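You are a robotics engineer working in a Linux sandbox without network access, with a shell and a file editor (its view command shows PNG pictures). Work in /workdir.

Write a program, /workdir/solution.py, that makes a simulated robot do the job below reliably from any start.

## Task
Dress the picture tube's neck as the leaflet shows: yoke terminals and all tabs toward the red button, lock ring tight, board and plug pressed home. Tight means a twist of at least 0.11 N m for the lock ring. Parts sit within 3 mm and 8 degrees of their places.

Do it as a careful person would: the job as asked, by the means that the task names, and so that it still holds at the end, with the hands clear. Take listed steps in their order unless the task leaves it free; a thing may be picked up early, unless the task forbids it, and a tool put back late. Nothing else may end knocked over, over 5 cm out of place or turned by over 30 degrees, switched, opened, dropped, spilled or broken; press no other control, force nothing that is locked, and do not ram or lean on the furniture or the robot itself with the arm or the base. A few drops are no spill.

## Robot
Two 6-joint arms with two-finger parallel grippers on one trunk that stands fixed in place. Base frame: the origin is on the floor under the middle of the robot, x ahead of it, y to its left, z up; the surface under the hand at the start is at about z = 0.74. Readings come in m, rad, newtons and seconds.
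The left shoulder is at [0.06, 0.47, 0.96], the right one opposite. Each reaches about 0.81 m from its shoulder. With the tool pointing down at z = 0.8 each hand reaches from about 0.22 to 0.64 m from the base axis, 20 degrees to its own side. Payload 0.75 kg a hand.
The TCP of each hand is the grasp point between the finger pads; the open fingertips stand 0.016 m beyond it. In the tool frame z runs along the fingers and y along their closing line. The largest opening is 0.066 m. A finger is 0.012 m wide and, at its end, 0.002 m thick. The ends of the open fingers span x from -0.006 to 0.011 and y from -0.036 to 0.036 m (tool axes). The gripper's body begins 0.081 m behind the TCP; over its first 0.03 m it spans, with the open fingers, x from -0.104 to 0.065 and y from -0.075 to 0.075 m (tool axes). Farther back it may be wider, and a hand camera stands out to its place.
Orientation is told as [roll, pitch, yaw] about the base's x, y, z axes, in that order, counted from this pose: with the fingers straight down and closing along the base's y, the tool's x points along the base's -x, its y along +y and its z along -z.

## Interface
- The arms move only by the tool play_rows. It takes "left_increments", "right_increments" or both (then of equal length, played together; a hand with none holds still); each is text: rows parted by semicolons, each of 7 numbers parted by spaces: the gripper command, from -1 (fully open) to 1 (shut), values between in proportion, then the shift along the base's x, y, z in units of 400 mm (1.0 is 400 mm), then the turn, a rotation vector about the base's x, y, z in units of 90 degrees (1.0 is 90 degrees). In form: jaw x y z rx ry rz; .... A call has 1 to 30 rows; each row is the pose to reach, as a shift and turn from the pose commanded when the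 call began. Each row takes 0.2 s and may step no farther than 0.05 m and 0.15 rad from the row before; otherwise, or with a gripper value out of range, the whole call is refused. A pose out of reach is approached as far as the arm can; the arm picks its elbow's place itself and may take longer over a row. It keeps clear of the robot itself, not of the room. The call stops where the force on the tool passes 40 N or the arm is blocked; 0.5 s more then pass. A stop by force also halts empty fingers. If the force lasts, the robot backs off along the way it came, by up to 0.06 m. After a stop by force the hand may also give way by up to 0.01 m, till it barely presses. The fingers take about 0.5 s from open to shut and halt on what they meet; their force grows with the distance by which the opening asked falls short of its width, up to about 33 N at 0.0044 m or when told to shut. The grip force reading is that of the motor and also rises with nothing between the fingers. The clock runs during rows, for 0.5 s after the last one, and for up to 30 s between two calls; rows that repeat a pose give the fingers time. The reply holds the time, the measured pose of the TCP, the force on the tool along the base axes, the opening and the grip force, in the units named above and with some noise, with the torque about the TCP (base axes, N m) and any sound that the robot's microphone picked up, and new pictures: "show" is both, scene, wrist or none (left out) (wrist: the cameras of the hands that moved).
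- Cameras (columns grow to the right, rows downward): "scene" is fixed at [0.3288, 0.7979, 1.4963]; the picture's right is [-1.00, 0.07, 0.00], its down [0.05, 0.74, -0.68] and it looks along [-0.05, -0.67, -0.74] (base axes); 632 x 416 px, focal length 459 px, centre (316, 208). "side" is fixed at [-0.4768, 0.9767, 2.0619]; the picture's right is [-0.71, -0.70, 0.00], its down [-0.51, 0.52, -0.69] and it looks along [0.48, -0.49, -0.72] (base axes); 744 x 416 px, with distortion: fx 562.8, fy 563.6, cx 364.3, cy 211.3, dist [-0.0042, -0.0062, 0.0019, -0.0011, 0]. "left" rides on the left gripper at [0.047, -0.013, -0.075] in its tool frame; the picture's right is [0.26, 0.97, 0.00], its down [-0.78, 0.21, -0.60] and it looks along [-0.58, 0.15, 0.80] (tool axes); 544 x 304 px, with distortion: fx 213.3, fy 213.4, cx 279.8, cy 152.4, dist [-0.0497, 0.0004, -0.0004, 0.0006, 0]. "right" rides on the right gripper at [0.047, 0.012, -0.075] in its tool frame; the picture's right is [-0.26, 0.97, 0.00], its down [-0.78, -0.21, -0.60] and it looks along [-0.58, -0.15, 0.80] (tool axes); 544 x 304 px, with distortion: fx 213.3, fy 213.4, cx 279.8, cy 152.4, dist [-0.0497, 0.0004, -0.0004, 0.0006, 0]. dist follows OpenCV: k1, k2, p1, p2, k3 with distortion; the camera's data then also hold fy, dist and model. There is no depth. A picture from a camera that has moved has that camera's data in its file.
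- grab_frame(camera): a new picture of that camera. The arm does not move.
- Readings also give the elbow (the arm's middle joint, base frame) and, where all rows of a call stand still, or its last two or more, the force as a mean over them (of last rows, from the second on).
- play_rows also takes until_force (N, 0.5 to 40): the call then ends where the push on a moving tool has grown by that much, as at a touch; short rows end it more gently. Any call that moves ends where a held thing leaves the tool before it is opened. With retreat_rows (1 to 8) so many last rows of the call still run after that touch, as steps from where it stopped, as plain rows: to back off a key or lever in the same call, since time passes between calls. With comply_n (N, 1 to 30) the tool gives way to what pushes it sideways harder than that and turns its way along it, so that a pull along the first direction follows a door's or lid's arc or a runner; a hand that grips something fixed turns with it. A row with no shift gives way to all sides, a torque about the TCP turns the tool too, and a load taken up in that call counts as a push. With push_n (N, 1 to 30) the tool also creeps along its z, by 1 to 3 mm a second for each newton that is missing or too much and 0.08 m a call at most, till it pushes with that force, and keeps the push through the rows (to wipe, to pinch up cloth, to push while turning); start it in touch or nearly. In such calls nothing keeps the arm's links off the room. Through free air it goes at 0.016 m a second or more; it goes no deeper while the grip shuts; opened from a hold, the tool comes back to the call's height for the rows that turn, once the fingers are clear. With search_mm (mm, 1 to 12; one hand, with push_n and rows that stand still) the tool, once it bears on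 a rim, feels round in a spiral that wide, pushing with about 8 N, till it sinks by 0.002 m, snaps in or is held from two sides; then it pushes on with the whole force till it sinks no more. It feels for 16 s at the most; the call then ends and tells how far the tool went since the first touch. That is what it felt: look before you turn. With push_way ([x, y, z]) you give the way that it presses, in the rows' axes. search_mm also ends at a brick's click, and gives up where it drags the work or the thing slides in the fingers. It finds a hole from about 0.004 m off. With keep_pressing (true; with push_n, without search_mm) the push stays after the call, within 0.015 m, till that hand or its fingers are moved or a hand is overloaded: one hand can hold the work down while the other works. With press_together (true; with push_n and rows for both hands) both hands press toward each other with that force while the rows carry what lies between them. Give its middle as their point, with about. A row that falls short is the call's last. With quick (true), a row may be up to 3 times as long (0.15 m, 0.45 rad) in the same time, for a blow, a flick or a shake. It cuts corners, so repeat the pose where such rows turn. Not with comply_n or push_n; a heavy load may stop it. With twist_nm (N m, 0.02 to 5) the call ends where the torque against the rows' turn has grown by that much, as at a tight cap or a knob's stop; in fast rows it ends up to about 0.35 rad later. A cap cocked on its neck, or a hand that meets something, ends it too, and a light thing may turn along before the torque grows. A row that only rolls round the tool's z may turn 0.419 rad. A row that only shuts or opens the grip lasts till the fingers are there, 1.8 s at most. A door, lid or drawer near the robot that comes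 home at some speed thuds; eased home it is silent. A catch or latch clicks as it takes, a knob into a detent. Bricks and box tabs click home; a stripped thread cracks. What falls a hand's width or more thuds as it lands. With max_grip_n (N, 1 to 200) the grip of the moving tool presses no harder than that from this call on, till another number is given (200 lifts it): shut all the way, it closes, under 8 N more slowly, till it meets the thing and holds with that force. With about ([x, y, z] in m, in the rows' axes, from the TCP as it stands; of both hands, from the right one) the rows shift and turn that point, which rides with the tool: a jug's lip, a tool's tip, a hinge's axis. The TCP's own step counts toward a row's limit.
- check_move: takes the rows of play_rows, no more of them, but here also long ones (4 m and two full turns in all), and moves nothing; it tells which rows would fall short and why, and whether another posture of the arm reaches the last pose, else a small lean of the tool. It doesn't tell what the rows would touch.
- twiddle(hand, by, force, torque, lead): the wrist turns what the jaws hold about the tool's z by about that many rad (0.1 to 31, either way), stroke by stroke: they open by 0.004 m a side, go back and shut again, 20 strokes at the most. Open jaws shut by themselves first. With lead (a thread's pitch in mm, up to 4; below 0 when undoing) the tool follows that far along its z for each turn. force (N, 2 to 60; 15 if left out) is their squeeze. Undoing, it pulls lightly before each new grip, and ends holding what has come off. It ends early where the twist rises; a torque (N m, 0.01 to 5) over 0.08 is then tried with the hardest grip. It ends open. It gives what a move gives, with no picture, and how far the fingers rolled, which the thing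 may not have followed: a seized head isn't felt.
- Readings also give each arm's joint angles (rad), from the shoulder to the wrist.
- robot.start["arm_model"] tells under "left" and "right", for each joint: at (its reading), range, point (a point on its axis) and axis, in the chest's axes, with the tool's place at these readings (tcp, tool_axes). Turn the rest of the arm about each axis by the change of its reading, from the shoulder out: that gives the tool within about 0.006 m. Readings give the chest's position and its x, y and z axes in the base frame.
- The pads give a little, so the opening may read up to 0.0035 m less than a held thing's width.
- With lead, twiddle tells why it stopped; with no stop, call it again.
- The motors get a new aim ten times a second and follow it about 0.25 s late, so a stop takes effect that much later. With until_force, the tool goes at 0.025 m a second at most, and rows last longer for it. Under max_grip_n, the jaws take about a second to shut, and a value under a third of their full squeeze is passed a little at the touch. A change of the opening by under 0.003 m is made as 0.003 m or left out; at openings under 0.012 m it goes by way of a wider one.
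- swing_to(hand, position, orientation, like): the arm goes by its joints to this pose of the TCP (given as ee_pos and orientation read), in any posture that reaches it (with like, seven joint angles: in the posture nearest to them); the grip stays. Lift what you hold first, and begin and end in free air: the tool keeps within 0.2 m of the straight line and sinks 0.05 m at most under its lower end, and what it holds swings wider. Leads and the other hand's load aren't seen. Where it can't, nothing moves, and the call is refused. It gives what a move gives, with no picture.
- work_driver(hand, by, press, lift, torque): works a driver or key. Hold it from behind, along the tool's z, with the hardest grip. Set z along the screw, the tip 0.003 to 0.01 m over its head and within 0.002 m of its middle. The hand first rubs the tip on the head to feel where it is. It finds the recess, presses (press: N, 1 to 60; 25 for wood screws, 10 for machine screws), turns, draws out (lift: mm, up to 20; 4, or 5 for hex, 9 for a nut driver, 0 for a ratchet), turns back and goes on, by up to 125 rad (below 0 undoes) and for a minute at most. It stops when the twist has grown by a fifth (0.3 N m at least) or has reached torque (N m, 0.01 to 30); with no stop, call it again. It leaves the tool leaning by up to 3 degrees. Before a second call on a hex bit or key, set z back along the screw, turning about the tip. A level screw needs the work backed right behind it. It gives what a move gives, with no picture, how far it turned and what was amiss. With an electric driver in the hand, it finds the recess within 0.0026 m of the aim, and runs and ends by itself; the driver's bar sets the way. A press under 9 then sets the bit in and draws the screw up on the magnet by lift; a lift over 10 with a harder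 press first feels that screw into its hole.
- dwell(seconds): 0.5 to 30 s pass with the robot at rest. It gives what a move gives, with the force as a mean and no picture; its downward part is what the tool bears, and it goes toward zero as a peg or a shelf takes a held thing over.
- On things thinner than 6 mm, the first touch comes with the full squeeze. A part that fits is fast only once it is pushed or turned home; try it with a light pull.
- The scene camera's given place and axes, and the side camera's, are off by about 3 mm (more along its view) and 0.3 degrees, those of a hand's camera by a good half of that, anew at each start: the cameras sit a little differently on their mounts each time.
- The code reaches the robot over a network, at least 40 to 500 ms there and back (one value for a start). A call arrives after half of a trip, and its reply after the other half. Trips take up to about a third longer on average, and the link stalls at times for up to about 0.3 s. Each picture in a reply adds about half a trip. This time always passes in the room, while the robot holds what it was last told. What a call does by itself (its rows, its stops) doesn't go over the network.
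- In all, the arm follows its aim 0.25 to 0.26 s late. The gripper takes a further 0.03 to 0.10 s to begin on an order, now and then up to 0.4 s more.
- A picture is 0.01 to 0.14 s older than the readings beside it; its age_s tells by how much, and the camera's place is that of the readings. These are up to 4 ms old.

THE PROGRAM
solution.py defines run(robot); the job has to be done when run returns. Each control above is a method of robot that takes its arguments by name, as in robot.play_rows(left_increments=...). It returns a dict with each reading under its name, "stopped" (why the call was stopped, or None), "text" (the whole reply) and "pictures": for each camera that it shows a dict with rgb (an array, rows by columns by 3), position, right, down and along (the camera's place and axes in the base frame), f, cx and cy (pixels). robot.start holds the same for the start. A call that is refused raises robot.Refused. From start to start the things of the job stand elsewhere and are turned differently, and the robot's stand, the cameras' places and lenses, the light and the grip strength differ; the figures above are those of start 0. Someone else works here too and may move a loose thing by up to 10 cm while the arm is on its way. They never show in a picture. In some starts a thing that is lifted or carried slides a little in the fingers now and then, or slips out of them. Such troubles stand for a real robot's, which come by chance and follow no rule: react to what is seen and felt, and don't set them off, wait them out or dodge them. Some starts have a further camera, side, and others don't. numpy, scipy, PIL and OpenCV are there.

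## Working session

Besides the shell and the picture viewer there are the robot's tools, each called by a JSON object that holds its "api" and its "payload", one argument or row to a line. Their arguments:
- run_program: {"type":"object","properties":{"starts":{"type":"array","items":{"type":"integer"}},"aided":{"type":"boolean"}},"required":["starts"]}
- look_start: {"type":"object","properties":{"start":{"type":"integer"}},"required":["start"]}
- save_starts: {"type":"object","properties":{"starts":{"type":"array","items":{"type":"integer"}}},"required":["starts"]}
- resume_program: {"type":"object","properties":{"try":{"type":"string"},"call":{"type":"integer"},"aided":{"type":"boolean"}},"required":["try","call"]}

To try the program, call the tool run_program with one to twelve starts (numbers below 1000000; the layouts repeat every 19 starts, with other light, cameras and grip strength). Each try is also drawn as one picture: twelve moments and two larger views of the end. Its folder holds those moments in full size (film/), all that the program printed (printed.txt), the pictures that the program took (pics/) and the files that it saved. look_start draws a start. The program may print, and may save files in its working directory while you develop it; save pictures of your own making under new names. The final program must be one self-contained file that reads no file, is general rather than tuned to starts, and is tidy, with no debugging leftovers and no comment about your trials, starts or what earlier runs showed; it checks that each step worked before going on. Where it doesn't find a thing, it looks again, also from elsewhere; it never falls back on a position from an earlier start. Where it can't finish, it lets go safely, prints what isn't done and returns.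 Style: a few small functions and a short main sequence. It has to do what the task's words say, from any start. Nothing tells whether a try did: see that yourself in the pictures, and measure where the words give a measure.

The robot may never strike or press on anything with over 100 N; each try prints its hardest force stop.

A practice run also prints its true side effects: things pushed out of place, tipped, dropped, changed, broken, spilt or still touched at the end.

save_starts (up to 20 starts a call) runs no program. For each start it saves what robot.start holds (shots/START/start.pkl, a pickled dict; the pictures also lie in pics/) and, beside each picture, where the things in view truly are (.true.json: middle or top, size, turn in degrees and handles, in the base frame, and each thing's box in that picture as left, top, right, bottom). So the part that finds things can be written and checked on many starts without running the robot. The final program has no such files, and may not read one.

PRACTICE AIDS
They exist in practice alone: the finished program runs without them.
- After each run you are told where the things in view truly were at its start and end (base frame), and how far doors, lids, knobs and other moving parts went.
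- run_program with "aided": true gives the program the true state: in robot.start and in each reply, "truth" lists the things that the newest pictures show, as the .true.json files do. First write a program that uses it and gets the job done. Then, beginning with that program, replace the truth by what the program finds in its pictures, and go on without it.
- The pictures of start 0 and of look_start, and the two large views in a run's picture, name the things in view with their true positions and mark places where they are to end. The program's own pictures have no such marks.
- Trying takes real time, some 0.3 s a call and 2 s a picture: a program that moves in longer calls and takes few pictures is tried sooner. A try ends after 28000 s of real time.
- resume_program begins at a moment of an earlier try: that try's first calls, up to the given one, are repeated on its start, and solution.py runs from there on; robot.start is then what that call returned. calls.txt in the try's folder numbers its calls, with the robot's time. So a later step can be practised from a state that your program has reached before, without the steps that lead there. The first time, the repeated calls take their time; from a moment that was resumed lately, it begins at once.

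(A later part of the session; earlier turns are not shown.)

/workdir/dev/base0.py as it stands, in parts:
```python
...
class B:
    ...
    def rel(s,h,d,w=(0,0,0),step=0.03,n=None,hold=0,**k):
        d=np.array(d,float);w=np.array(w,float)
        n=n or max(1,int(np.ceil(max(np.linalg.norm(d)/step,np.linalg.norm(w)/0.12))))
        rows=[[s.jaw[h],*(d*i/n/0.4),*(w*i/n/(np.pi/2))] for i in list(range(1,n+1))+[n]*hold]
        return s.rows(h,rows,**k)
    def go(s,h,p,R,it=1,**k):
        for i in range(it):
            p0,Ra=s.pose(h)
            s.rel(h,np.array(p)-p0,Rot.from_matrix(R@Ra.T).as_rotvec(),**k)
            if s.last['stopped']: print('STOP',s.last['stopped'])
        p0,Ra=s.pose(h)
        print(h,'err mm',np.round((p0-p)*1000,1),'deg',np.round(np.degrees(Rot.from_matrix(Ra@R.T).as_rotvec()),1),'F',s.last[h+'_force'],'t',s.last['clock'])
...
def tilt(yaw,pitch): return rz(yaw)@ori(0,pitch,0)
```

View /workdir/v/a.png

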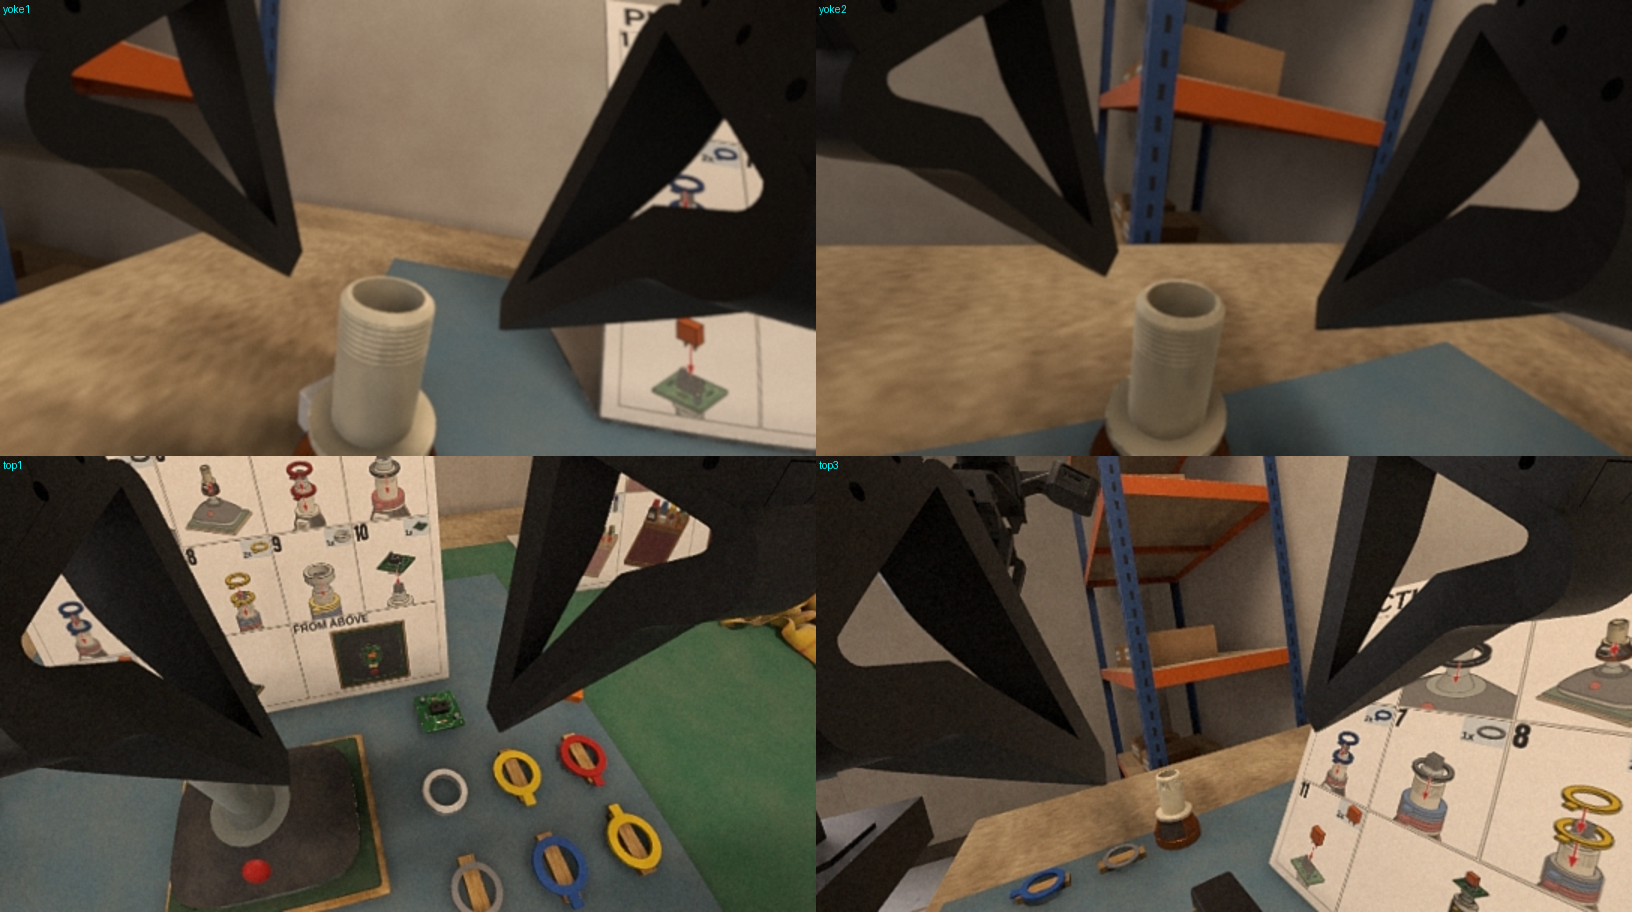

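```bash
cd /workdir; cat > dev/kin.py <<'E'
import numpy as np
from scipy.spatial.transform import Rotation as Rot
R0=np.diag([-1.,1.,-1.])
def ori(r,p,y): return Rot.from_euler('xyz',[r,p,y]).as_matrix()@R0
J=[0,1,3,4,5,6]
class Arm:
    def __init__(s,start,h):
        m=start['arm_model'][h]
        s.at=np.array(m['at'])[J]; s.pt=np.array(m['point'])[J]+[0,0,0.96]; s.ax=np.array(m['axis'])[J]
        s.ax/=np.linalg.norm(s.ax,axis=1)[:,None]
        s.tcp=np.array(m['tcp'])+[0,0,0.96]; s.R=Rot.from_matrix(np.array(m['tool_axes']).T).as_matrix()
    def fk(s,q,full=False):
        R=np.eye(3);t=np.zeros(3);P=[];A=[]
        for i in range(6):
            P.append(R@s.pt[i]+t);A.append(R@s.ax[i])
            r=Rot.from_rotvec(s.ax[i]*(q[i]-s.at[i])).as_matrix()
            t=R@(s.pt[i]-r@s.pt[i])+t; R=R@r
        if full: return R@s.tcp+t,R@s.R,np.array(P),np.array(A)
        return R@s.tcp+t,R@s.R
E
python3 - <<'E'
import sys,pickle,glob
sys.path.insert(0,'dev')
from kin import *
np.set_printoptions(precision=4,suppress=True,linewidth=200)
st=pickle.load(open('shots/15/start.pkl','rb'))
for f in sorted(glob.glob('runs/004_start15/*.pkl'))[::2]:
    r,l=pickle.load(open(f,'rb'))
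    h=list(r['pictures'])[0]; a=Arm(st,h)
    q=np.array(l[h+'_joint angles'])[J]
    p,R=a.fk(q); pic=r['pictures'][h]
    Rr=ori(*l[h+'_orientation'])
    C=np.c_[pic['right'],pic['down'],pic['along']]
    print(f[-9:],q,np.round((p-l[h+'_ee_pos'])*1e3,1),np.round(np.degrees(Rot.from_matrix(R@Rr.T).as_rotvec()),2),Rr.T@(pic['position']-l[h+'_ee_pos']),np.degrees(Rot.from_matrix(Rr.T@C).as_rotvec()).round(2))
for i in (0,1,2,3,19-4):
    st=pickle.load(open(f'shots/{i}/start.pkl','rb'))
    for h in('left','right'):
        a=Arm(st,h); p,R,P,A=a.fk(np.zeros(6),True); pic=st['pictures'][h]
        Rr=ori(*st[h+'_orientation']);C=np.c_[pic['right'],pic['down'],pic['along']]
        print(i,h,p,Rr.T@(pic['position']-st[h+'_ee_pos']),np.degrees(Rot.from_matrix(Rr.T@C).as_rotvec()).round(2),pic['f'],pic['cx'],pic['cy'],pic['dist'])
        if i==0: print(P,A,R)
E
```

```text
/brd0.pkl [0.721 1.108 0.564 0.002 1.471 0.719] [-0.1  0.1  0.5] [ 0.03 -0.02 -0.06] [ 0.0468  0.0126 -0.0757] [-25.67 -33.36 100.91]
/brd2.pkl [ 0.546  0.703  1.508  0.754  0.6   -1.311] [ 0.4 -0.3  0.3] [ 0.03 -0.03 -0.06] [ 0.0467  0.0118 -0.0751] [-25.49 -33.42 100.79]
lock0.pkl [0.853 0.878 1.089 0.    1.171 0.864] [ 0.   0.1 -0. ] [-0.02  0.05 -0.05] [ 0.0464  0.0131 -0.0752] [-25.92 -33.33 100.92]
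plug1.pkl [ 0.459  0.698  1.426  0.     1.004 -0.845] [ 0.5 -0.1  0.1] [ 0.06  0.04 -0.04] [ 0.0471  0.0126 -0.0746] [-25.63 -33.34 100.8 ]
ring0.pkl [ 0.759  0.693  1.456 -0.005  0.993  0.761] [-0. -0. -0.] [ 0.04  0.04 -0.  ] [ 0.0463  0.0124 -0.0751] [-25.67 -33.34 100.82]
/top0.pkl [0.962 0.958 0.269 0.003 1.936 0.958] [ 0.2 -0.4  0.1] [-0.   -0.01 -0.05] [ 0.0467  0.0123 -0.0753] [-25.73 -33.34 100.91]
/top2.pkl [ 1.002  0.99   0.234 -0.119  1.855  0.962] [ 0.2 -0.2 -0.9] [-0.06  0.08 -0.07] [ 0.0466  0.0126 -0.0738] [-25.68 -33.59 100.82]
yoke0.pkl [ 0.096  0.414  1.67  -0.005  1.054  0.101] [0.2 0.2 0.2] [-0.    0.01  0.02] [ 0.0466 -0.0116 -0.0756] [-31.15 -23.99  72.49]
yoke2.pkl [ 0.386  0.396  1.888 -0.784  0.909  1.901] [0.  0.1 0.1] [ 0.03  0.03 -0.  ] [ 0.0464 -0.0125 -0.0753] [-31.12 -23.97  72.51]
0 left [0.1195 0.47   1.7597] [ 0.0473 -0.0113 -0.0756] [-31.19 -23.82  72.5 ] 213.3 279.8 152.4 [-0.0497  0.0004 -0.0004  0.0006  0.    ]
[[0.06   0.47   0.912 ]
 [0.06   0.47   0.96  ]
 [0.1196 0.4701 1.26  ]
 [0.1196 0.47   1.4599]
 [0.1196 0.47   1.5599]
 [0.1196 0.47   1.6647]] [[ 0.      0.     -1.    ]
 [-0.      1.      0.    ]
 [-0.      1.      0.    ]
 [-0.0001  0.0001 -1.    ]
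 [ 0.      1.      0.0001]
 [-0.      0.0001 -1.    ]] [[ 1.      0.0008 -0.0008]
 [-0.0008  1.     -0.0001]
 [ 0.0008  0.0001  1.    ]]
0 right [ 0.1196 -0.47    1.7598] [ 0.0471  0.0131 -0.0754] [-25.63 -33.29 100.84] 213.3 279.8 152.4 [-0.0497  0.0004 -0.0004  0.0006  0.    ]
[[ 0.06   -0.47    0.9119]
 [ 0.06   -0.47    0.96  ]
 [ 0.1196 -0.47    1.26  ]
 [ 0.1196 -0.47    1.46  ]
 [ 0.1196 -0.47    1.56  ]
 [ 0.1196 -0.47    1.6648]] [[ 0.      0.      1.    ]
 [-0.0001  1.      0.    ]
 [-0.0001  1.     -0.    ]
 [ 0.0001 -0.      1.    ]
 [-0.      1.     -0.    ]
 [-0.      0.      1.    ]] [[ 1.     -0.0009 -0.0008]
 [ 0.0009  1.      0.    ]
 [ 0.0008 -0.      1.    ]]
1 left [0.1195 0.47   1.7598] [ 0.0463 -0.0121 -0.0758] [-31.13 -23.96  72.38] 213.3 279.8 152.4 [-0.0497  0.0004 -0.0004  0.0006  0.    ]
1 right [ 0.1194 -0.47    1.7598] [ 0.0468  0.012  -0.0755] [-25.7  -33.39 100.75] 213.3 279.8 152.4 [-0.0497  0.0004 -0.0004  0.0006  0.    ]
2 left [0.1195 0.47   1.7597] [ 0.0465 -0.0119 -0.0757] [-31.09 -23.99  72.46] 213.3 279.8 152.4 [-0.0497  0.0004 -0.0004  0.0006  0.    ]
2 right [ 0.1195 -0.47    1.7597] [ 0.0469  0.0123 -0.0755] [-25.72 -33.37 100.74] 213.3 279.8 152.4 [-0.0497  0.0004 -0.0004  0.0006  0.    ]
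3 left [0.1195 0.47   1.7598] [ 0.0475 -0.0134 -0.076 ] [-31.16 -23.85  72.45] 213.3 279.8 152.4 [-0.0497  0.0004 -0.0004  0.0006  0.    ]
3 right [ 0.1194 -0.47    1.7597] [ 0.0476  0.0124 -0.0756] [-25.7  -33.23 100.84] 213.3 279.8 152.4 [-0.0497  0.0004 -0.0004  0.0006  0.    ]
15 left [0.1195 0.47   1.7597] [ 0.0463 -0.0118 -0.0755] [-31.17 -23.96  72.52] 213.3 279.8 152.4 [-0.0497  0.0004 -0.0004  0.0006  0.    ]
15 right [ 0.1194 -0.47    1.7597] [ 0.0465  0.0128 -0.0753] [-25.57 -33.33 100.86] 213.3 279.8 152.4 [-0.0497  0.0004 -0.0004  0.0006  0.    ]
```

```bash
cd /workdir; cat > dev/e3.py <<'E'
def run(robot):
    b=B(robot); L=[]
    h='left'
    b.go('right',(0.35,-0.35,1.0),ori(0,0,0))
    cum=np.zeros(3)
    def st(d,tag,**k):
        nonlocal cum
        b.rel(h,d,**k); cum=cum+np.array(d); L.append((tag,cum.copy(),{k:v for k,v in b.last.items() if k not in('pictures','truth')}))
    def dith(tag,amps,dirs):
        rows=[]
        for a in amps:
            for sgn in (1,-1):
                rows.append([-1,*(np.array(dirs[:3])*a*sgn/0.4),*(np.array(dirs[3:])*a*sgn/(np.pi/2))])
        rows+=[[-1,0,0,0,0,0,0]]*2
        b.rows(h,rows); L.append((tag,cum.copy(),{k:v for k,v in b.last.items() if k not in('pictures','truth')}))
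    for P,R in (((0.375,0.0,0.98),tilt(-0.6,-0.25)),((0.34,0.24,0.82),tilt(0,0))):
        b.go(h,(P[0],P[1],0.99),R); b.go(h,P,R,it=2); cum=np.zeros(3)
        st((0,0,0),'start'); st((0,0,0),'wait',hold=5)
        for ax in range(3):
            for sg,n in ((1,6),(-1,12),(1,6)):
                for i in range(n):
                    d=np.zeros(3);d[ax]=0.002*sg; st(d,f'a{ax}')
    pickle.dump(L,open('L.pkl','wb'))
E
cat dev/base0.py dev/e3.py > solution.py
```

```text
(no output)
```

{"api": "run_program", "payload": {
  "starts": [8]
}}

```text
start 8: the program ran to its end; ended at 135 s after 155 calls; force stops 0; side effects: none; picture: runs/005_start8/film.png
truly, at the start (base frame, m): rubber cushion middle [0.285, 0.16, 0.759], turned -90.0 degrees; deflection yoke middle [0.384, 0.19, 0.791], turned -45.0 degrees; magnet ring middle [0.365, -0.31, 0.758], turned -90.0 degrees; magnet ring middle [0.29, 0.24, 0.758], turned 90.0 degrees; spacer ring middle [0.37, 0.315, 0.757], turned -90.0 degrees; magnet ring middle [0.28, -0.235, 0.758], turned -90.0 degrees; magnet ring middle [0.28, 0.315, 0.758], turned -90.0 degrees; spacer ring middle [0.285, -0.16, 0.757], turned -90.0 degrees; magnet ring middle [0.29, -0.31, 0.758], turned 90.0 degrees; magnet ring middle [0.365, -0.235, 0.758], turned -90.0 degrees; lock ring middle [0.37, -0.16, 0.754], turned -90.0 degrees; neck board middle [0.455, -0.18, 0.76], turned -90.0 degrees; spark gap plug middle [0.404, -0.335, 0.754], turned 92.0 degrees; picture tube middle [0.375, 0.0, 0.841], turned -90.0 degrees; tube job board middle [0.44, 0.0, 0.752], turned -90.0 degrees; tube leaflet middle [0.601, 0.0, 0.881], turned -90.0 degrees
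truly, at the end (base frame, m): rubber cushion middle [0.285, 0.16, 0.759], turned -90.0 degrees; deflection yoke middle [0.384, 0.19, 0.791], turned -45.0 degrees; magnet ring middle [0.365, -0.31, 0.758], turned -90.0 degrees; magnet ring middle [0.29, 0.24, 0.758], turned 90.0 degrees; spacer ring middle [0.37, 0.315, 0.757], turned -90.0 degrees; magnet ring middle [0.28, -0.235, 0.758], turned -90.0 degrees; magnet ring middle [0.28, 0.315, 0.758], turned -90.0 degrees; spacer ring middle [0.285, -0.16, 0.757], turned -90.0 degrees; magnet ring middle [0.29, -0.31, 0.758], turned 90.0 degrees; magnet ring middle [0.365, -0.235, 0.758], turned -90.0 degrees; lock ring middle [0.37, -0.16, 0.754], turned -90.0 degrees; neck board middle [0.455, -0.18, 0.76], turned -90.0 degrees; spark gap plug middle [0.404, -0.335, 0.754], turned 92.0 degrees; picture tube middle [0.375, 0.0, 0.841], turned -90.0 degrees; tube job board middle [0.44, 0.0, 0.752], turned -90.0 degrees; tube leaflet middle [0.601, 0.0, 0.881], turned -90.0 degrees
right err mm [0.3 1.7 2.8] deg [ 0.3  0.5 -0.1] F [5.7, 3.4, 1.0] t 2.5
left err mm [-0.8  2.3 -3.6] deg [-0.1  1.   0.3] F [-6.2, 10.2, -2.2] t 4.3
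left err mm [ 0.7 -0.6 -1.5] deg [ 0.1 -0.1 -0.4] F [2.3, -1.2, 2.3] t 6.0
left err mm [ 3.5 -2.5 14.1] deg [ 0.  -1.7  0. ] F [5.6, -5.1, 1.6] t 70.2
left err mm [-4.9  3.5 -3.3] deg [0.4 0.8 0.2] F [-5.0, 3.9, 2.8] t 73.1
```

```bash
cd /workdir; python3 - <<'E'
import pickle,glob,numpy as np
np.set_printoptions(precision=1,suppress=True,linewidth=200)
L=pickle.load(open(sorted(glob.glob('runs/*/L.pkl'))[-1],'rb'))
for k,(t,c,l) in enumerate(L):
    if t=='start': p0=np.array(l['left_ee_pos']);q0=np.array(l['left_joint angles']);o0=np.array(l['left_orientation'])
    if k<52 or (k>=74 and k<100 and k%2==0) or 124<k<149 and k%2==0: print(t,c*1e3,(np.array(l['left_ee_pos'])-p0)*1e3,((np.array(l['left_joint angles'])-q0)*1e3)[[0,1,3,4,5,6]].astype(int),l['left_force'])
E
```

```text
start [0. 0. 0.] [0. 0. 0.] [0 0 0 0 0 0] [2.1, -3.9, 2.0]
wait [0. 0. 0.] [-0.2  0.1 -0.3] [0 0 0 0 0 0] [2.9, -2.0, 3.4]
a0 [2. 0. 0.] [-0.3  0.1 -0.4] [0 2 0 0 0 0] [-2.5, 4.8, 0.3]
a0 [4. 0. 0.] [ 0.1  0.1 -0.6] [ 0  3 -3  0  2 -2] [-7.1, 9.9, -2.5]
a0 [6. 0. 0.] [ 0.4 -1.  -0.5] [  0   7 -10   1   2  -2] [-7.5, 10.8, -2.9]
a0 [8. 0. 0.] [ 3.3 -1.3  0.4] [ -4  14 -24   3  10  -6] [-5.7, 9.9, -2.9]
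a0 [10.  0.  0.] [ 4.6 -1.3  0.4] [ -5  19 -32   3  14  -9] [-6.5, 10.5, -2.5]
a0 [12.  0.  0.] [ 6.9 -0.9 -0.2] [-11  23 -37   4  16 -13] [-7.4, 9.8, -3.3]
a0 [10.  0.  0.] [ 7.  -1.  -0.1] [-11  23 -37   4  16 -13] [-4.1, 5.0, -0.4]
a0 [8. 0. 0.] [ 7.2 -1.2 -0.6] [-11  23 -35   4  12 -13] [3.5, -4.6, 2.5]
a0 [6. 0. 0.] [ 6.2 -0.3 -4.4] [ -9  23 -25   4   8 -11] [5.8, -7.0, 2.1]
a0 [4. 0. 0.] [ 3.8 -0.5 -6.4] [ -5  23 -19   4   6  -9] [5.9, -8.9, 1.4]
a0 [2. 0. 0.] [ 1.5 -0.4 -9.5] [ -2  23 -10   3   2  -6] [7.2, -11.1, 2.2]
a0 [0. 0. 0.] [  0.2  -0.6 -11. ] [ 0 23 -5  3  2 -2] [8.0, -11.9, 2.4]
a0 [-2.  0.  0.] [ -1.2  -0.7 -11.7] [ 2 19  4  3 -2  1] [7.8, -12.5, 0.5]
a0 [-4.  0.  0.] [ -4.4  -0.7 -11.1] [ 6 10 16  1 -7  7] [7.6, -12.9, 0.9]
a0 [-6.  0.  0.] [ -5.6  -0.8 -10.8] [ 8  9 20  0 -9  8] [8.7, -12.8, 1.1]
a0 [-8.  0.  0.] [ -8.5  -1.1 -11.4] [ 14   3  32   0 -14  15] [7.6, -12.3, 1.5]
a0 [-10.   0.   0.] [ -9.9  -0.6 -10.4] [ 16  -4  39  -2 -16  17] [7.2, -11.9, 0.6]
a0 [-12.   0.   0.] [-12.3  -0.8 -10.5] [ 20  -7  45  -2 -18  22] [7.5, -12.9, 1.2]
a0 [-10.   0.   0.] [-12.3  -0.8 -10.4] [ 20  -7  45  -2 -18  22] [2.5, -5.0, -1.1]
a0 [-8.  0.  0.] [-12.4  -0.7 -10.2] [ 20  -9  45  -2 -18  22] [0.0, 0.5, -3.6]
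a0 [-6.  0.  0.] [-11.3  -1.2  -7.3] [ 20  -9  37  -2 -12  21] [-3.0, 4.4, -3.1]
a0 [-4.  0.  0.] [-9.2 -0.9 -5.3] [ 16  -9  32  -2 -11  17] [-4.2, 6.8, -3.3]
a0 [-2.  0.  0.] [-8.  -1.3 -2.1] [14 -9 21 -2 -7 14] [-6.0, 9.0, -2.4]
a0 [0. 0. 0.] [-5.5 -1.1  0. ] [10 -7 13 -2 -4 10] [-6.8, 10.0, -1.5]
a1 [0. 2. 0.] [-4.3 -1.   0.2] [ 8 -7 11  0 -5  8] [1.3, -2.5, 1.7]
a1 [0. 4. 0.] [-3.7  1.  -3.8] [  4  -7  25   0 -11   5] [3.4, -6.2, 2.6]
a1 [0. 6. 0.] [-4.1  2.3 -7.5] [  4  -7  37   0 -18   5] [5.4, -10.3, 2.0]
a1 [0. 8. 0.] [ -3.4   4.6 -10.6] [  2  -9  47   0 -21   1] [7.1, -12.5, 0.9]
a1 [ 0. 10.  0.] [ -4.3   6.4 -10.1] [  0 -18  63   1 -28   1] [7.0, -13.2, 1.8]
a1 [ 0. 12.  0.] [-3.3  8.4 -9.7] [ -4 -25  71   1 -32   0] [7.5, -12.0, 1.3]
a1 [ 0. 10.  0.] [-3.3  8.5 -9.6] [ -4 -25  71   1 -32   0] [0.7, -2.2, -1.5]
a1 [0. 8. 0.] [-3.   8.2 -7.8] [ -4 -25  67   1 -26  -2] [-2.6, 3.7, -2.9]
a1 [0. 6. 0.] [-1.8  6.6 -2.1] [ -4 -25  51   1 -19  -2] [-3.9, 9.2, -2.6]
a1 [0. 4. 0.] [-1.2  5.2  0.5] [ -4 -23  37   1 -14  -2] [-5.9, 10.9, -3.0]
a1 [0. 2. 0.] [-1.4  3.4  0.3] [ -2 -14  25   1  -9  -2] [-5.7, 11.3, -2.2]
a1 [0. 0. 0.] [-1.4  1.4  0. ] [ 2 -7 13  1 -4  0] [-6.2, 10.6, -2.3]
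a1 [ 0. -2.  0.] [-0.8  0.3 -0.1] [2 0 2 1 2 0] [-6.5, 11.6, -2.6]
a1 [ 0. -4.  0.] [-1.1 -2.6  0.5] [  2   9 -17   1   8   1] [-5.9, 12.1, -1.9]
a1 [ 0. -6.  0.] [-0.7 -4.6  0.3] [  4  19 -32   1  16   1] [-6.7, 11.6, -3.0]
a1 [ 0. -8.  0.] [-1.4 -7.  -0.1] [  8  28 -47   1  22   3] [-6.8, 11.9, -2.1]
a1 [  0. -10.   0.] [-1.  -8.7 -0.6] [ 10  37 -60   1  28   5] [-6.7, 12.5, -3.1]
a1 [  0. -12.   0.] [ -1.4 -11.    0.4] [ 14  45 -77   1  36   7] [-5.7, 12.4, -2.8]
a1 [  0. -10.   0.] [ -1.7 -10.9  -1.2] [ 14  45 -74   1  30   7] [3.3, -5.8, 3.1]
a1 [ 0. -8.  0.] [ -2.  -10.1  -4.8] [ 14  45 -61   1  28   7] [5.2, -8.2, 2.0]
a1 [ 0. -6.  0.] [ -2.9  -9.  -10. ] [ 14  45 -46   1  16   7] [6.6, -12.1, 1.3]
a1 [ 0. -4.  0.] [ -3.7  -7.6 -12. ] [ 14  40 -30   1  10   7] [7.6, -13.1, 2.1]
a1 [ 0. -2.  0.] [ -4.3  -6.1 -11.7] [ 14  31 -19   0   6   7] [6.9, -13.5, 0.4]
a1 [0. 0. 0.] [ -4.6  -4.2 -11.5] [10 24 -7  0  2  7] [8.7, -13.3, 1.7]
a2 [0. 0. 2.] [ -4.6  -3.7 -11. ] [10 24 -7  0  2  7] [5.1, -8.4, -1.1]
a2 [0. 0. 4.] [ -4.9  -2.8 -10.8] [10 23 -7  0  8  7] [3.2, -4.9, -2.0]
start [0. 0. 0.] [0. 0. 0.] [0 0 0 0 0 0] [-4.7, 1.5, 2.4]
a0 [2. 0. 0.] [ 2.2 -0.8  0.3] [-3  4 -7  0  0 -4] [-5.3, 3.6, 1.7]
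a0 [6. 0. 0.] [ 6.8 -0.8 -0.2] [-10  14 -21   0   5 -12] [-5.4, 3.3, 0.8]
a0 [10.  0.  0.] [10.5 -0.7 -0.3] [-17  21 -33   0   9 -18] [-5.6, 3.4, 1.3]
a0 [10.  0.  0.] [13.2 -0.4 -0.2] [-22  25 -40   0  11 -23] [-0.1, -0.4, 1.2]
a0 [6. 0. 0.] [12.2  0.4 -1.1] [-22  25 -35   0   9 -23] [4.2, -1.4, 0.2]
a0 [2. 0. 0.] [ 6.7  1.4 -4.1] [-15  25 -21   0   2 -16] [5.2, -3.6, -2.4]
a0 [-2.  0.  0.] [ 2.6  1.2 -5.2] [-6 21 -8  0 -4 -9] [5.3, -3.6, -3.3]
a0 [-6.  0.  0.] [-1.   1.6 -5. ] [-1 12  5  0 -9 -4] [5.4, -4.0, -4.2]
a0 [-10.   0.   0.] [-5.5  1.7 -4.6] [  5   2  18   0 -14   4] [6.0, -3.4, -3.3]
a0 [-10.   0.   0.] [-7.2  1.4 -4.5] [  8   0  24   0 -16   8] [2.8, -1.4, -2.9]
a0 [-6.  0.  0.] [-5.8  0.2 -3.1] [  8  -2  17   0 -14   8] [-3.5, 2.2, -1.9]
a0 [-2.  0.  0.] [-1.3  0.2 -0.9] [ 1 -2  6  0 -9  1] [-4.4, 2.8, 0.8]
a2 [0. 0. 6.] [ 1.3 -1.1  0.2] [  0   9 -12  -2  13   0] [3.2, -3.5, -4.7]
a2 [ 0.  0. 10.] [ 0.8 -0.4  3.4] [ -1   0 -12  -2  23   0] [2.5, -3.0, -3.7]
a2 [ 0.  0. 10.] [0.3 0.2 5.2] [ -1  -5 -14  -2  29  -2] [2.8, -3.2, -3.0]
a2 [0. 0. 6.] [ 2.5 -1.7  5. ] [ -1  -5 -12  -2  15  -2] [-0.3, -0.7, 0.2]
a2 [0. 0. 2.] [ 3.8 -2.8  5. ] [ -1  -5 -12  -2   7  -2] [0.5, -1.4, 2.8]
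a2 [ 0.  0. -2.] [ 4.4 -2.8  0.4] [ -1   5 -12  -2  -5  -4] [0.7, -0.9, 3.1]
a2 [ 0.  0. -6.] [ 4.1 -2.4 -3.5] [ -3  14  -7  -2 -18  -4] [-0.5, -1.5, 2.6]
a2 [  0.   0. -10.] [ 4.6 -2.7 -6.9] [ -3  25  -7  -2 -28  -4] [0.1, 0.3, 2.2]
a2 [  0.   0. -10.] [ 4.4 -2.6 -9.4] [ -3  30  -7  -2 -33  -4] [2.5, -1.5, 0.0]
a2 [ 0.  0. -6.] [ 2.5 -1.1 -9.3] [ -3  30  -5  -2 -23  -4] [2.2, -2.5, -2.7]
a2 [ 0.  0. -2.] [ 1.   0.4 -8.1] [ -3  26  -5  -2 -11  -4] [1.9, -2.0, -5.4]
```

```bash
cd /workdir; cat > dev/k2.py <<'E'
import numpy as np, cv2, os, pickle, time
from scipy.spatial.transform import Rotation as Rot
R0=np.diag([-1.,1.,-1.])
def ori(r,p,y): return Rot.from_euler('xyz',[r,p,y]).as_matrix()@R0
def rx(a): c,s=np.cos(a),np.sin(a); return np.array([[1,0,0],[0,c,-s],[0,s,c]])
def ry(a): c,s=np.cos(a),np.sin(a); return np.array([[c,0,s],[0,1,0],[-s,0,c]])
def rz(a): c,s=np.cos(a),np.sin(a); return np.array([[c,-s,0],[s,c,0],[0,0,1]])
def att(yaw,tilt): return rz(yaw)@ry(-tilt)@R0
def rv(R): return Rot.from_matrix(R).as_rotvec()
def mat(w): return Rot.from_rotvec(w).as_matrix()
J=[0,1,3,4,5,6]
UP=np.array([0.05955,0,0.3]);FORE=0.3;HAND=0.1998
LO=np.array([-3.05,-1.81,0.035,-3.05,-1.83,-3.05]);HI=np.array([3.05,1.22,3.10,3.05,2.19,3.05])
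class Kin:
    def __init__(s,h):
        s.s=-1 if h=='left' else 1; s.sh=np.array([0.06,-0.47*s.s,0.96])
    def fk(s,q,full=False):
        A=rz(s.s*q[0]);B=A@ry(q[1]);e=s.sh+B@UP;C=B@ry(q[2]);w=e+C[:,2]*FORE
        D=C@rz(s.s*q[3]);E=D@ry(q[4]);R=E@rz(s.s*q[5]);p=w+R[:,2]*HAND
        if full: return p,R,np.array([s.sh,s.sh,e,w,w,w]),np.array([s.s*A[:,2],A[:,1],A[:,1],s.s*C[:,2],D[:,1],s.s*R[:,2]])
        return p,R
    def jac(s,q):
        p,R,P,A=s.fk(q,True); return np.r_[np.cross(A,p-P).T,A.T]
    def ik(s,p,R):
        w=p-R[:,2]*HAND-s.sh; d=np.linalg.norm(w); L=np.linalg.norm(UP); a0=np.arctan2(UP[0],UP[2])
        c=(d*d-L*L-FORE**2)/(2*L*FORE)
        if abs(c)>1: return None
        b=np.arccos(c); h=np.arctan2(w[1],w[0])
        q2=np.arctan2(np.hypot(w[0],w[1]),w[2])-np.arctan2(FORE*np.sin(b),L+FORE*c)-a0; q3=b+a0
        M=(rz(h)@ry(q2+q3)).T@R
        return np.array([s.s*h,q2,q3,s.s*np.arctan2(M[1,2],M[0,2]),np.arccos(np.clip(M[2,2],-1,1)),s.s*np.arctan2(M[2,1],-M[2,0])])
E
cat > dev/e4.py <<'E'
def run(robot):
    st=robot.start; last=st; L=[]; rng=np.random.default_rng(1)
    tube=np.array([t for t in st['truth'] if t['name']=='picture tube'][0]['centre'])
    K={h:Kin(h) for h in('left','right')}
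    cmd={h:(np.array(st[h+'_ee_pos']),ori(*st[h+'_orientation'])) for h in K}
    def goq(h,q):
        nonlocal last
        q0=K[h].ik(*cmd[h])
        n=1
        while True:
            P=[K[h].fk(q0+(q-q0)*i/n) for i in range(n+1)]
            if max(max(np.linalg.norm(a[0]-b[0])/0.04,np.linalg.norm(rv(a[1]@b[1].T))/0.14) for a,b in zip(P,P[1:]))<1: break
            n+=1
        for k in range(1,n+1,20):
            p0,Ra=cmd[h]
            rows=[[-1,*((p-p0)/0.4),*(rv(R@Ra.T)/(np.pi/2))] for p,R in P[k:k+20]]
            last=robot.play_rows(**{h+'_increments':';'.join(' '.join(f'{v:.6f}' for v in r) for r in rows)})
            if last['stopped']: print('STOP',last['stopped'])
            cmd[h]=P[k:k+20][-1]
        L.append((h,q,{k:v for k,v in last.items() if k not in('pictures','truth')},None))
    for h in K:
        p,R=cmd[h]; goq(h,K[h].ik(K[h].sh+[0.3,0.1*K[h].s,0.08],att(0,0)))
    for h in K:
        sg=-K[h].s; n=0
        while n<30:
            tgt=tube+[rng.uniform(-0.09,-0.02),sg*rng.uniform(0.12,0.3),0]; tgt[2]=0.76
            yaw=rng.uniform(-1.2,1.2) if n%5 else rng.uniform(-3,3); R=att(yaw,rng.uniform(-0.25,0.35))@rx(rng.uniform(-.1,.1))
            p=tgt-R@np.array([0.01,0,0])+[0,0,rng.uniform(0.11,0.2)]
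            if n>=24: p=np.r_[tube[:2],0.99]+[rng.uniform(-.03,0),sg*rng.uniform(0,.05),0]; R=att(rng.uniform(-.8,.8),rng.uniform(0.,.35))
            elif abs(p[1]-tube[1])<0.16: continue
            q=K[h].ik(p,R)
            if q is None or q[2]<0.45 or (q<LO+.1).any() or (q>HI-.1).any(): continue
            if n==24: goq(h,K[h].ik(np.r_[tube[0]-.05,tube[1]+sg*.2,1.0],att(0,0.2)))
            goq(h,q+rng.choice([-1,1],6)*0.03*(1,1,1,1,1,1)[0]*np.array([1,1,1,1,1,1])*0.8)
            goq(h,q)
            r=robot.grab_frame(camera=h)
            L[-1]=L[-1][:3]+(r['pictures'][h],); n+=1
        goq(h,K[h].ik(K[h].sh+[0.3,0.1*K[h].s,0.08],att(0,0)))
    pickle.dump((st,L),open('L.pkl','wb'))
E
cat dev/k2.py dev/e4.py > solution.py; python3 - <<'E'
import sys,pickle
sys.path.insert(0,'dev')
from k2 import *
st=pickle.load(open('shots/0/start.pkl','rb'))
for h in('left','right'):
    print(Kin(h).ik(np.array(st[h+'_ee_pos']),ori(*st[h+'_orientation'])).round(3),st[h+'_joint angles'])
E
```

```text
[ 4.610e-01 -3.900e-01  1.808e+00 -1.000e-03  1.740e+00  4.580e-01] [0.461, -0.389, 0.0, 1.808, -0.002, 1.74, 0.457]
[1.149 0.815 0.569 0.002 1.783 1.14 ] [1.148, 0.817, 0.0, 0.564, 0.002, 1.787, 1.14]
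```

{"api": "run_program", "payload": {
  "starts": [8,1],
  "aided": true
}}

```text
start 8: the program ran to its end; ended at 220 s after 189 calls; force stops 0; side effects: none; picture: runs/006_start8/film.png
truly, at the start (base frame, m): rubber cushion middle [0.285, 0.16, 0.759], turned -90.0 degrees; deflection yoke middle [0.384, 0.19, 0.791], turned -45.0 degrees; magnet ring middle [0.365, -0.31, 0.758], turned -90.0 degrees; magnet ring middle [0.29, 0.24, 0.758], turned 90.0 degrees; spacer ring middle [0.37, 0.315, 0.757], turned -90.0 degrees; magnet ring middle [0.28, -0.235, 0.758], turned -90.0 degrees; magnet ring middle [0.28, 0.315, 0.758], turned -90.0 degrees; spacer ring middle [0.285, -0.16, 0.757], turned -90.0 degrees; magnet ring middle [0.29, -0.31, 0.758], turned 90.0 degrees; magnet ring middle [0.365, -0.235, 0.758], turned -90.0 degrees; lock ring middle [0.37, -0.16, 0.754], turned -90.0 degrees; neck board middle [0.455, -0.18, 0.76], turned -90.0 degrees; spark gap plug middle [0.404, -0.335, 0.754], turned 92.0 degrees; picture tube middle [0.375, 0.0, 0.841], turned -90.0 degrees; tube job board middle [0.44, 0.0, 0.752], turned -90.0 degrees; tube leaflet middle [0.601, 0.0, 0.881], turned -90.0 degrees
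truly, at the end (base frame, m): rubber cushion middle [0.285, 0.16, 0.759], turned -90.0 degrees; deflection yoke middle [0.384, 0.19, 0.791], turned -45.0 degrees; magnet ring middle [0.365, -0.31, 0.758], turned -90.0 degrees; magnet ring middle [0.29, 0.24, 0.758], turned 90.0 degrees; spacer ring middle [0.37, 0.315, 0.757], turned -90.0 degrees; magnet ring middle [0.28, -0.235, 0.758], turned -90.0 degrees; magnet ring middle [0.28, 0.315, 0.758], turned -90.0 degrees; spacer ring middle [0.285, -0.16, 0.757], turned -90.0 degrees; magnet ring middle [0.29, -0.31, 0.758], turned 90.0 degrees; magnet ring middle [0.365, -0.235, 0.758], turned -90.0 degrees; lock ring middle [0.37, -0.16, 0.754], turned -90.0 degrees; neck board middle [0.455, -0.18, 0.76], turned -90.0 degrees; spark gap plug middle [0.404, -0.335, 0.754], turned 92.0 degrees; pocket torch middle [0.285, -0.685, 0.787], turned -86.0 degrees; valve carton middle [0.215, -0.685, 0.778], turned -86.0 degrees

start 1: the program ran to its end; ended at 225 s after 188 calls; force stops 0; side effects: none; picture: runs/006_start1/film.png
truly, at the start (base frame, m): rubber cushion middle [0.335, 0.26, 0.759], turned -90.0 degrees; deflection yoke middle [0.478, 0.297, 0.791], turned -19.0 degrees; magnet ring middle [0.415, -0.21, 0.758], turned -90.0 degrees; magnet ring middle [0.34, 0.34, 0.758], turned 90.0 degrees; spacer ring middle [0.42, 0.415, 0.757], turned -90.0 degrees; magnet ring middle [0.33, -0.135, 0.758], turned -90.0 degrees; magnet ring middle [0.33, 0.415, 0.758], turned -90.0 degrees; spacer ring middle [0.335, -0.06, 0.757], turned -90.0 degrees; magnet ring middle [0.34, -0.21, 0.758], turned 90.0 degrees; magnet ring middle [0.415, -0.135, 0.758], turned -90.0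 degrees; lock ring middle [0.42, -0.06, 0.754], turned -90.0 degrees; neck board middle [0.492, -0.087, 0.76], turned -45.0 degrees; spark gap plug middle [0.456, -0.162, 0.754], turned 141.0 degrees; picture tube middle [0.425, 0.1, 0.841], turned -90.0 degrees; tube job board middle [0.49, 0.1, 0.752], turned -90.0 degrees; tube leaflet middle [0.651, 0.1, 0.881], turned -90.0 degrees
truly, at the end (base frame, m): rubber cushion middle [0.335, 0.26, 0.759], turned -90.0 degrees; deflection yoke middle [0.478, 0.297, 0.791], turned -19.0 degrees; magnet ring middle [0.415, -0.21, 0.758], turned -90.0 degrees; magnet ring middle [0.34, 0.34, 0.758], turned 90.0 degrees; spacer ring middle [0.42, 0.415, 0.757], turned -90.0 degrees; magnet ring middle [0.33, -0.135, 0.758], turned -90.0 degrees; magnet ring middle [0.33, 0.415, 0.758], turned -90.0 degrees; spacer ring middle [0.335, -0.06, 0.757], turned -90.0 degrees; magnet ring middle [0.34, -0.21, 0.758], turned 90.0 degrees; magnet ring middle [0.415, -0.135, 0.758], turned -90.0 degrees; lock ring middle [0.42, -0.06, 0.754], turned -90.0 degrees; neck board middle [0.492, -0.087, 0.76], turned -45.0 degrees; spark gap plug middle [0.456, -0.162, 0.754], turned 141.0 degrees; pocket torch middle [0.335, -0.585, 0.787], turned -86.0 degrees; valve carton middle [0.265, -0.585, 0.778], turned -86.0 degrees; picture tube middle [0.425, 0.1, 0.841], turned -90.0 degrees
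```

```bash
cd /workdir; cat > tools/fr.py <<'E'
import sys,pickle,glob
sys.path.insert(0,'/workdir/dev')
from k2 import *
np.set_printoptions(precision=1,suppress=True,linewidth=200)
for f in sys.argv[1:]:
  st,L=pickle.load(open(f,'rb'))
  for h in('left','right'):
    K=Kin(h); D=[x for x in L if x[0]==h]
    qc=np.array([x[1] for x in D]);q=np.array([x[2][h+'_joint angles'] for x in D])[:,J]
    tau=np.array([K.jac(a).T@np.r_[x[2][h+'_force'],x[2][h+'_ft_torque']] for a,x in zip(q,D)])
    lag=(qc-q)[1:]*1e3; dq=np.diff(q,axis=0); tau=tau[1:]
    print(f,h)
    for j in range(6):
        a=lag[dq[:,j]>0.004,j];b=lag[dq[:,j]<-0.004,j]; sm=(dq[:,j]>0.004)&(dq[:,j]<0.035)
        c=np.polyfit(tau[:,j],lag[:,j],1); r=lag[:,j]-np.polyval(c,tau[:,j])
        print(f'  j{j+1} +{a.mean():6.1f} sd{a.std():4.1f} (small {lag[sm,j].mean():5.1f})  -{b.mean():6.1f} sd{b.std():4.1f}  half {(a.mean()-b.mean())/2:5.1f} | lag/tau {c[0]:.1f} off {c[1]:.1f} res {r.std():.1f}  tau+ {tau[dq[:,j]>0.004,j].mean():.2f} tau- {tau[dq[:,j]<-0.004,j].mean():.2f}')
E
python3 tools/fr.py runs/006*/L.pkl runs/007*/L.pkl
```

```text
runs/006_start1/L.pkl left
  j1 +   4.3 sd 6.9 (small   5.1)  -  -4.7 sd 7.7  half   4.5 | lag/tau -7.8 off -0.1 res 8.1  tau+ -0.17 tau- 0.22
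  j2 +  10.2 sd 7.9 (small  11.5)  -  -6.6 sd 8.1  half   8.4 | lag/tau -3.7 off 1.0 res 12.4  tau+ 0.14 tau- 0.33
  j3 +   3.7 sd 7.1 (small   2.7)  - -10.3 sd 7.8  half   7.0 | lag/tau -3.6 off -3.5 res 8.0  tau+ -1.90 tau- 1.91
  j4 +   0.0 sd14.8 (small   0.3)  -   1.9 sd13.2  half  -0.9 | lag/tau -4.6 off 1.3 res 14.0  tau+ 0.02 tau- 0.04
  j5 +  -3.2 sd 9.8 (small  -5.2)  - -11.8 sd10.1  half   4.3 | lag/tau 0.8 off -7.6 res 10.8  tau+ 0.39 tau- -0.49
  j6 +   2.1 sd12.7 (small   3.4)  -  -0.2 sd13.6  half   1.1 | lag/tau -17.0 off 0.9 res 13.1  tau+ -0.07 tau- 0.07
runs/006_start1/L.pkl right
  j1 +   6.9 sd 5.2 (small   7.0)  -   1.4 sd 7.6  half   2.8 | lag/tau -4.4 off 4.6 res 6.8  tau+ 0.03 tau- 0.14
  j2 +  13.2 sd11.4 (small  12.6)  -  -9.7 sd11.6  half  11.5 | lag/tau -2.2 off 1.6 res 15.7  tau+ 0.59 tau- 0.69
  j3 +  -1.7 sd16.2 (small  -5.1)  - -14.6 sd16.8  half   6.5 | lag/tau -3.1 off -7.8 res 16.2  tau+ -2.22 tau- 2.24
  j4 +  -9.0 sd12.7 (small  -7.3)  - -10.9 sd14.8  half   1.0 | lag/tau -20.6 off -9.8 res 13.5  tau+ 0.00 tau- 0.03
  j5 +   0.9 sd14.7 (small   0.2)  - -11.7 sd23.6  half   6.3 | lag/tau 0.9 off -6.7 res 21.2  tau+ 0.73 tau- -0.12
  j6 +  11.9 sd 7.9 (small  12.8)  -   3.6 sd 9.4  half   4.2 | lag/tau -45.8 off 7.7 res 8.7  tau+ -0.09 tau- 0.08
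runs/006_start8/L.pkl left
  j1 +   0.9 sd 6.2 (small   1.4)  -  -3.6 sd 8.6  half   2.3 | lag/tau -1.2 off -1.4 res 7.8  tau+ -0.16 tau- 0.06
  j2 +   8.9 sd 9.6 (small   9.3)  -  -7.0 sd10.4  half   8.0 | lag/tau -1.3 off 0.3 res 13.1  tau+ 0.27 tau- 0.26
  j3 +   7.7 sd 8.3 (small   7.4)  -  -5.7 sd11.5  half   6.7 | lag/tau -3.1 off 1.4 res 10.4  tau+ -1.80 tau- 1.98
  j4 +   1.0 sd19.1 (small  -0.7)  -   1.7 sd12.7  half  -0.3 | lag/tau -10.9 off 1.7 res 15.6  tau+ -0.04 tau- 0.07
  j5 +  -7.6 sd13.5 (small  -7.1)  - -15.4 sd14.9  half   3.9 | lag/tau -0.0 off -12.0 res 14.8  tau+ 0.48 tau- -0.41
  j6 +   2.3 sd16.3 (small   3.0)  -  -2.5 sd13.6  half   2.4 | lag/tau -33.3 off -0.3 res 14.9  tau+ -0.09 tau- 0.08
runs/006_start8/L.pkl right
  j1 +   3.1 sd 5.8 (small   3.3)  -  -1.9 sd 7.6  half   2.5 | lag/tau -1.4 off 0.6 res 7.1  tau+ 0.01 tau- 0.09
  j2 +  11.8 sd 9.1 (small  11.6)  -  -4.4 sd 9.4  half   8.1 | lag/tau -0.4 off 2.5 res 12.5  tau+ 0.35 tau- 0.33
  j3 +   8.0 sd10.4 (small   7.9)  -  -8.7 sd11.9  half   8.4 | lag/tau -3.3 off -0.5 res 11.6  tau+ -2.10 tau- 2.12
  j4 +  -1.1 sd12.8 (small  -2.1)  -  -3.2 sd12.1  half   1.1 | lag/tau -16.6 off -2.3 res 12.2  tau+ -0.04 tau- 0.02
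  j5 +  -4.1 sd 9.7 (small  -3.5)  - -16.0 sd18.8  half   6.0 | lag/tau 0.2 off -10.8 res 16.6  tau+ 0.50 tau- -0.36
  j6 +   6.3 sd 9.5 (small   7.2)  -   0.7 sd10.5  half   2.8 | lag/tau -42.5 off 3.4 res 9.9  tau+ -0.07 tau- 0.07Traceback (most recent call last):
  File "/workdir/tools/fr.py", line 6, in <module>
    st,L=pickle.load(open(f,'rb'))
                     ~~~~^^^^^^^^
FileNotFoundError: [Errno 2] No such file or directory: 'runs/007*/L.pkl'
```

```bash
cd /workdir; cat > tools/fr.py <<'E'
import sys,pickle,glob
sys.path.insert(0,'/workdir/dev')
from k2 import *
from scipy.optimize import least_squares
np.set_printoptions(precision=1,suppress=True,linewidth=200)
for f in sys.argv[1:]:
  st,L=pickle.load(open(f,'rb'))
  for h in('left','right'):
    K=Kin(h); D=[x for x in L if x[0]==h]
    qc=np.array([x[1] for x in D]);q=np.array([x[2][h+'_joint angles'] for x in D])[:,J]
    tau=np.array([K.jac(a).T@np.r_[x[2][h+'_force'],x[2][h+'_ft_torque']] for a,x in zip(q,D)])
    dq=np.diff(q,axis=0); sg=np.sign(dq)*(abs(dq)>0.003)
    def lag(x):
        out=[]
        for a in qc:
            p,R=K.fk(a); out.append(K.ik(p+x[:3],R@mat(x[3:6])))
        return (np.array(out)-q)[1:]
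    def res(x): return ((lag(x)-sg*x[6:12]-x[12:18])*abs(sg)).ravel()*1e3
    r=least_squares(res,np.zeros(18),loss='soft_l1')
    e=res(r.x).reshape(-1,6)
    print(f,h,'init',r.x[:6]*1e3,'half',r.x[6:12]*1e3,'bias',r.x[12:]*1e3,'res',e.std(0), st[h+'_orientation'])
    if h=='left' and 'start8' in f:
        for k in range(0,24): print(q[k+1].round(2),sg[k].astype(int),e[k],tau[k+1])
E
python3 tools/fr.py runs/006*/L.pkl
```

```text
runs/006_start1/L.pkl left init [ -0.2  -1.2   7.3   8.5 -18.2  13.1] half [5.9 8.3 7.8 2.9 3.4 6.2] bias [  3.9 -14.3  -7.7  -0.2  -0.3  -9. ] res [2.4 4.6 3.9 2.9 3.1 3.8] [0.01, 0.018, -0.002]Traceback (most recent call last):
  File "/workdir/tools/fr.py", line 19, in <module>
    r=least_squares(res,np.zeros(18),loss='soft_l1')
    return func(*args, **kwargs)
    result = trf(vector_fun.fun, vector_fun.jac, x0, f0, J0, lb, ub, ftol, xtol,
                 gtol, max_nfev, x_scale, loss_function, tr_solver,
                 tr_options.copy(), verbose, callback=callback_wrapped)
    return trf_no_bounds(
        fun, jac, x0, f0, J0, ftol, xtol, gtol, max_nfev, x_scale,
        loss_function, tr_solver, tr_options, verbose, callback=callback)
    f_new = fun(x_new)
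    self._update_fun()
    ~~~~~~~~~~~~~~~~^^
    self.f = self.fun_wrapped(xp_copy(self.x))
             ~~~~~~~~~~~~~~~~^^^^^^^^^^^^^^^^^
    return np.atleast_1d(self.fun(x))
                         ~~~~~~~~^^^
    return self.f(x, *self.args, **self.kwargs)
           ~~~~~~^^^^^^^^^^^^^^^^^^^^^^^^^^^^^^
  File "/workdir/tools/fr.py", line 18, in res
    def res(x): return ((lag(x)-sg*x[6:12]-x[12:18])*abs(sg)).ravel()*1e3
                         ~~~^^^
  File "/workdir/tools/fr.py", line 17, in lag
    return (np.array(out)-q)[1:]
            ~~~~~~~~^^^^^
ValueError: setting an array element with a sequence. The requested array has an inhomogeneous shape after 1 dimensions. The detected shape was (63,) + inhomogeneous part.
```

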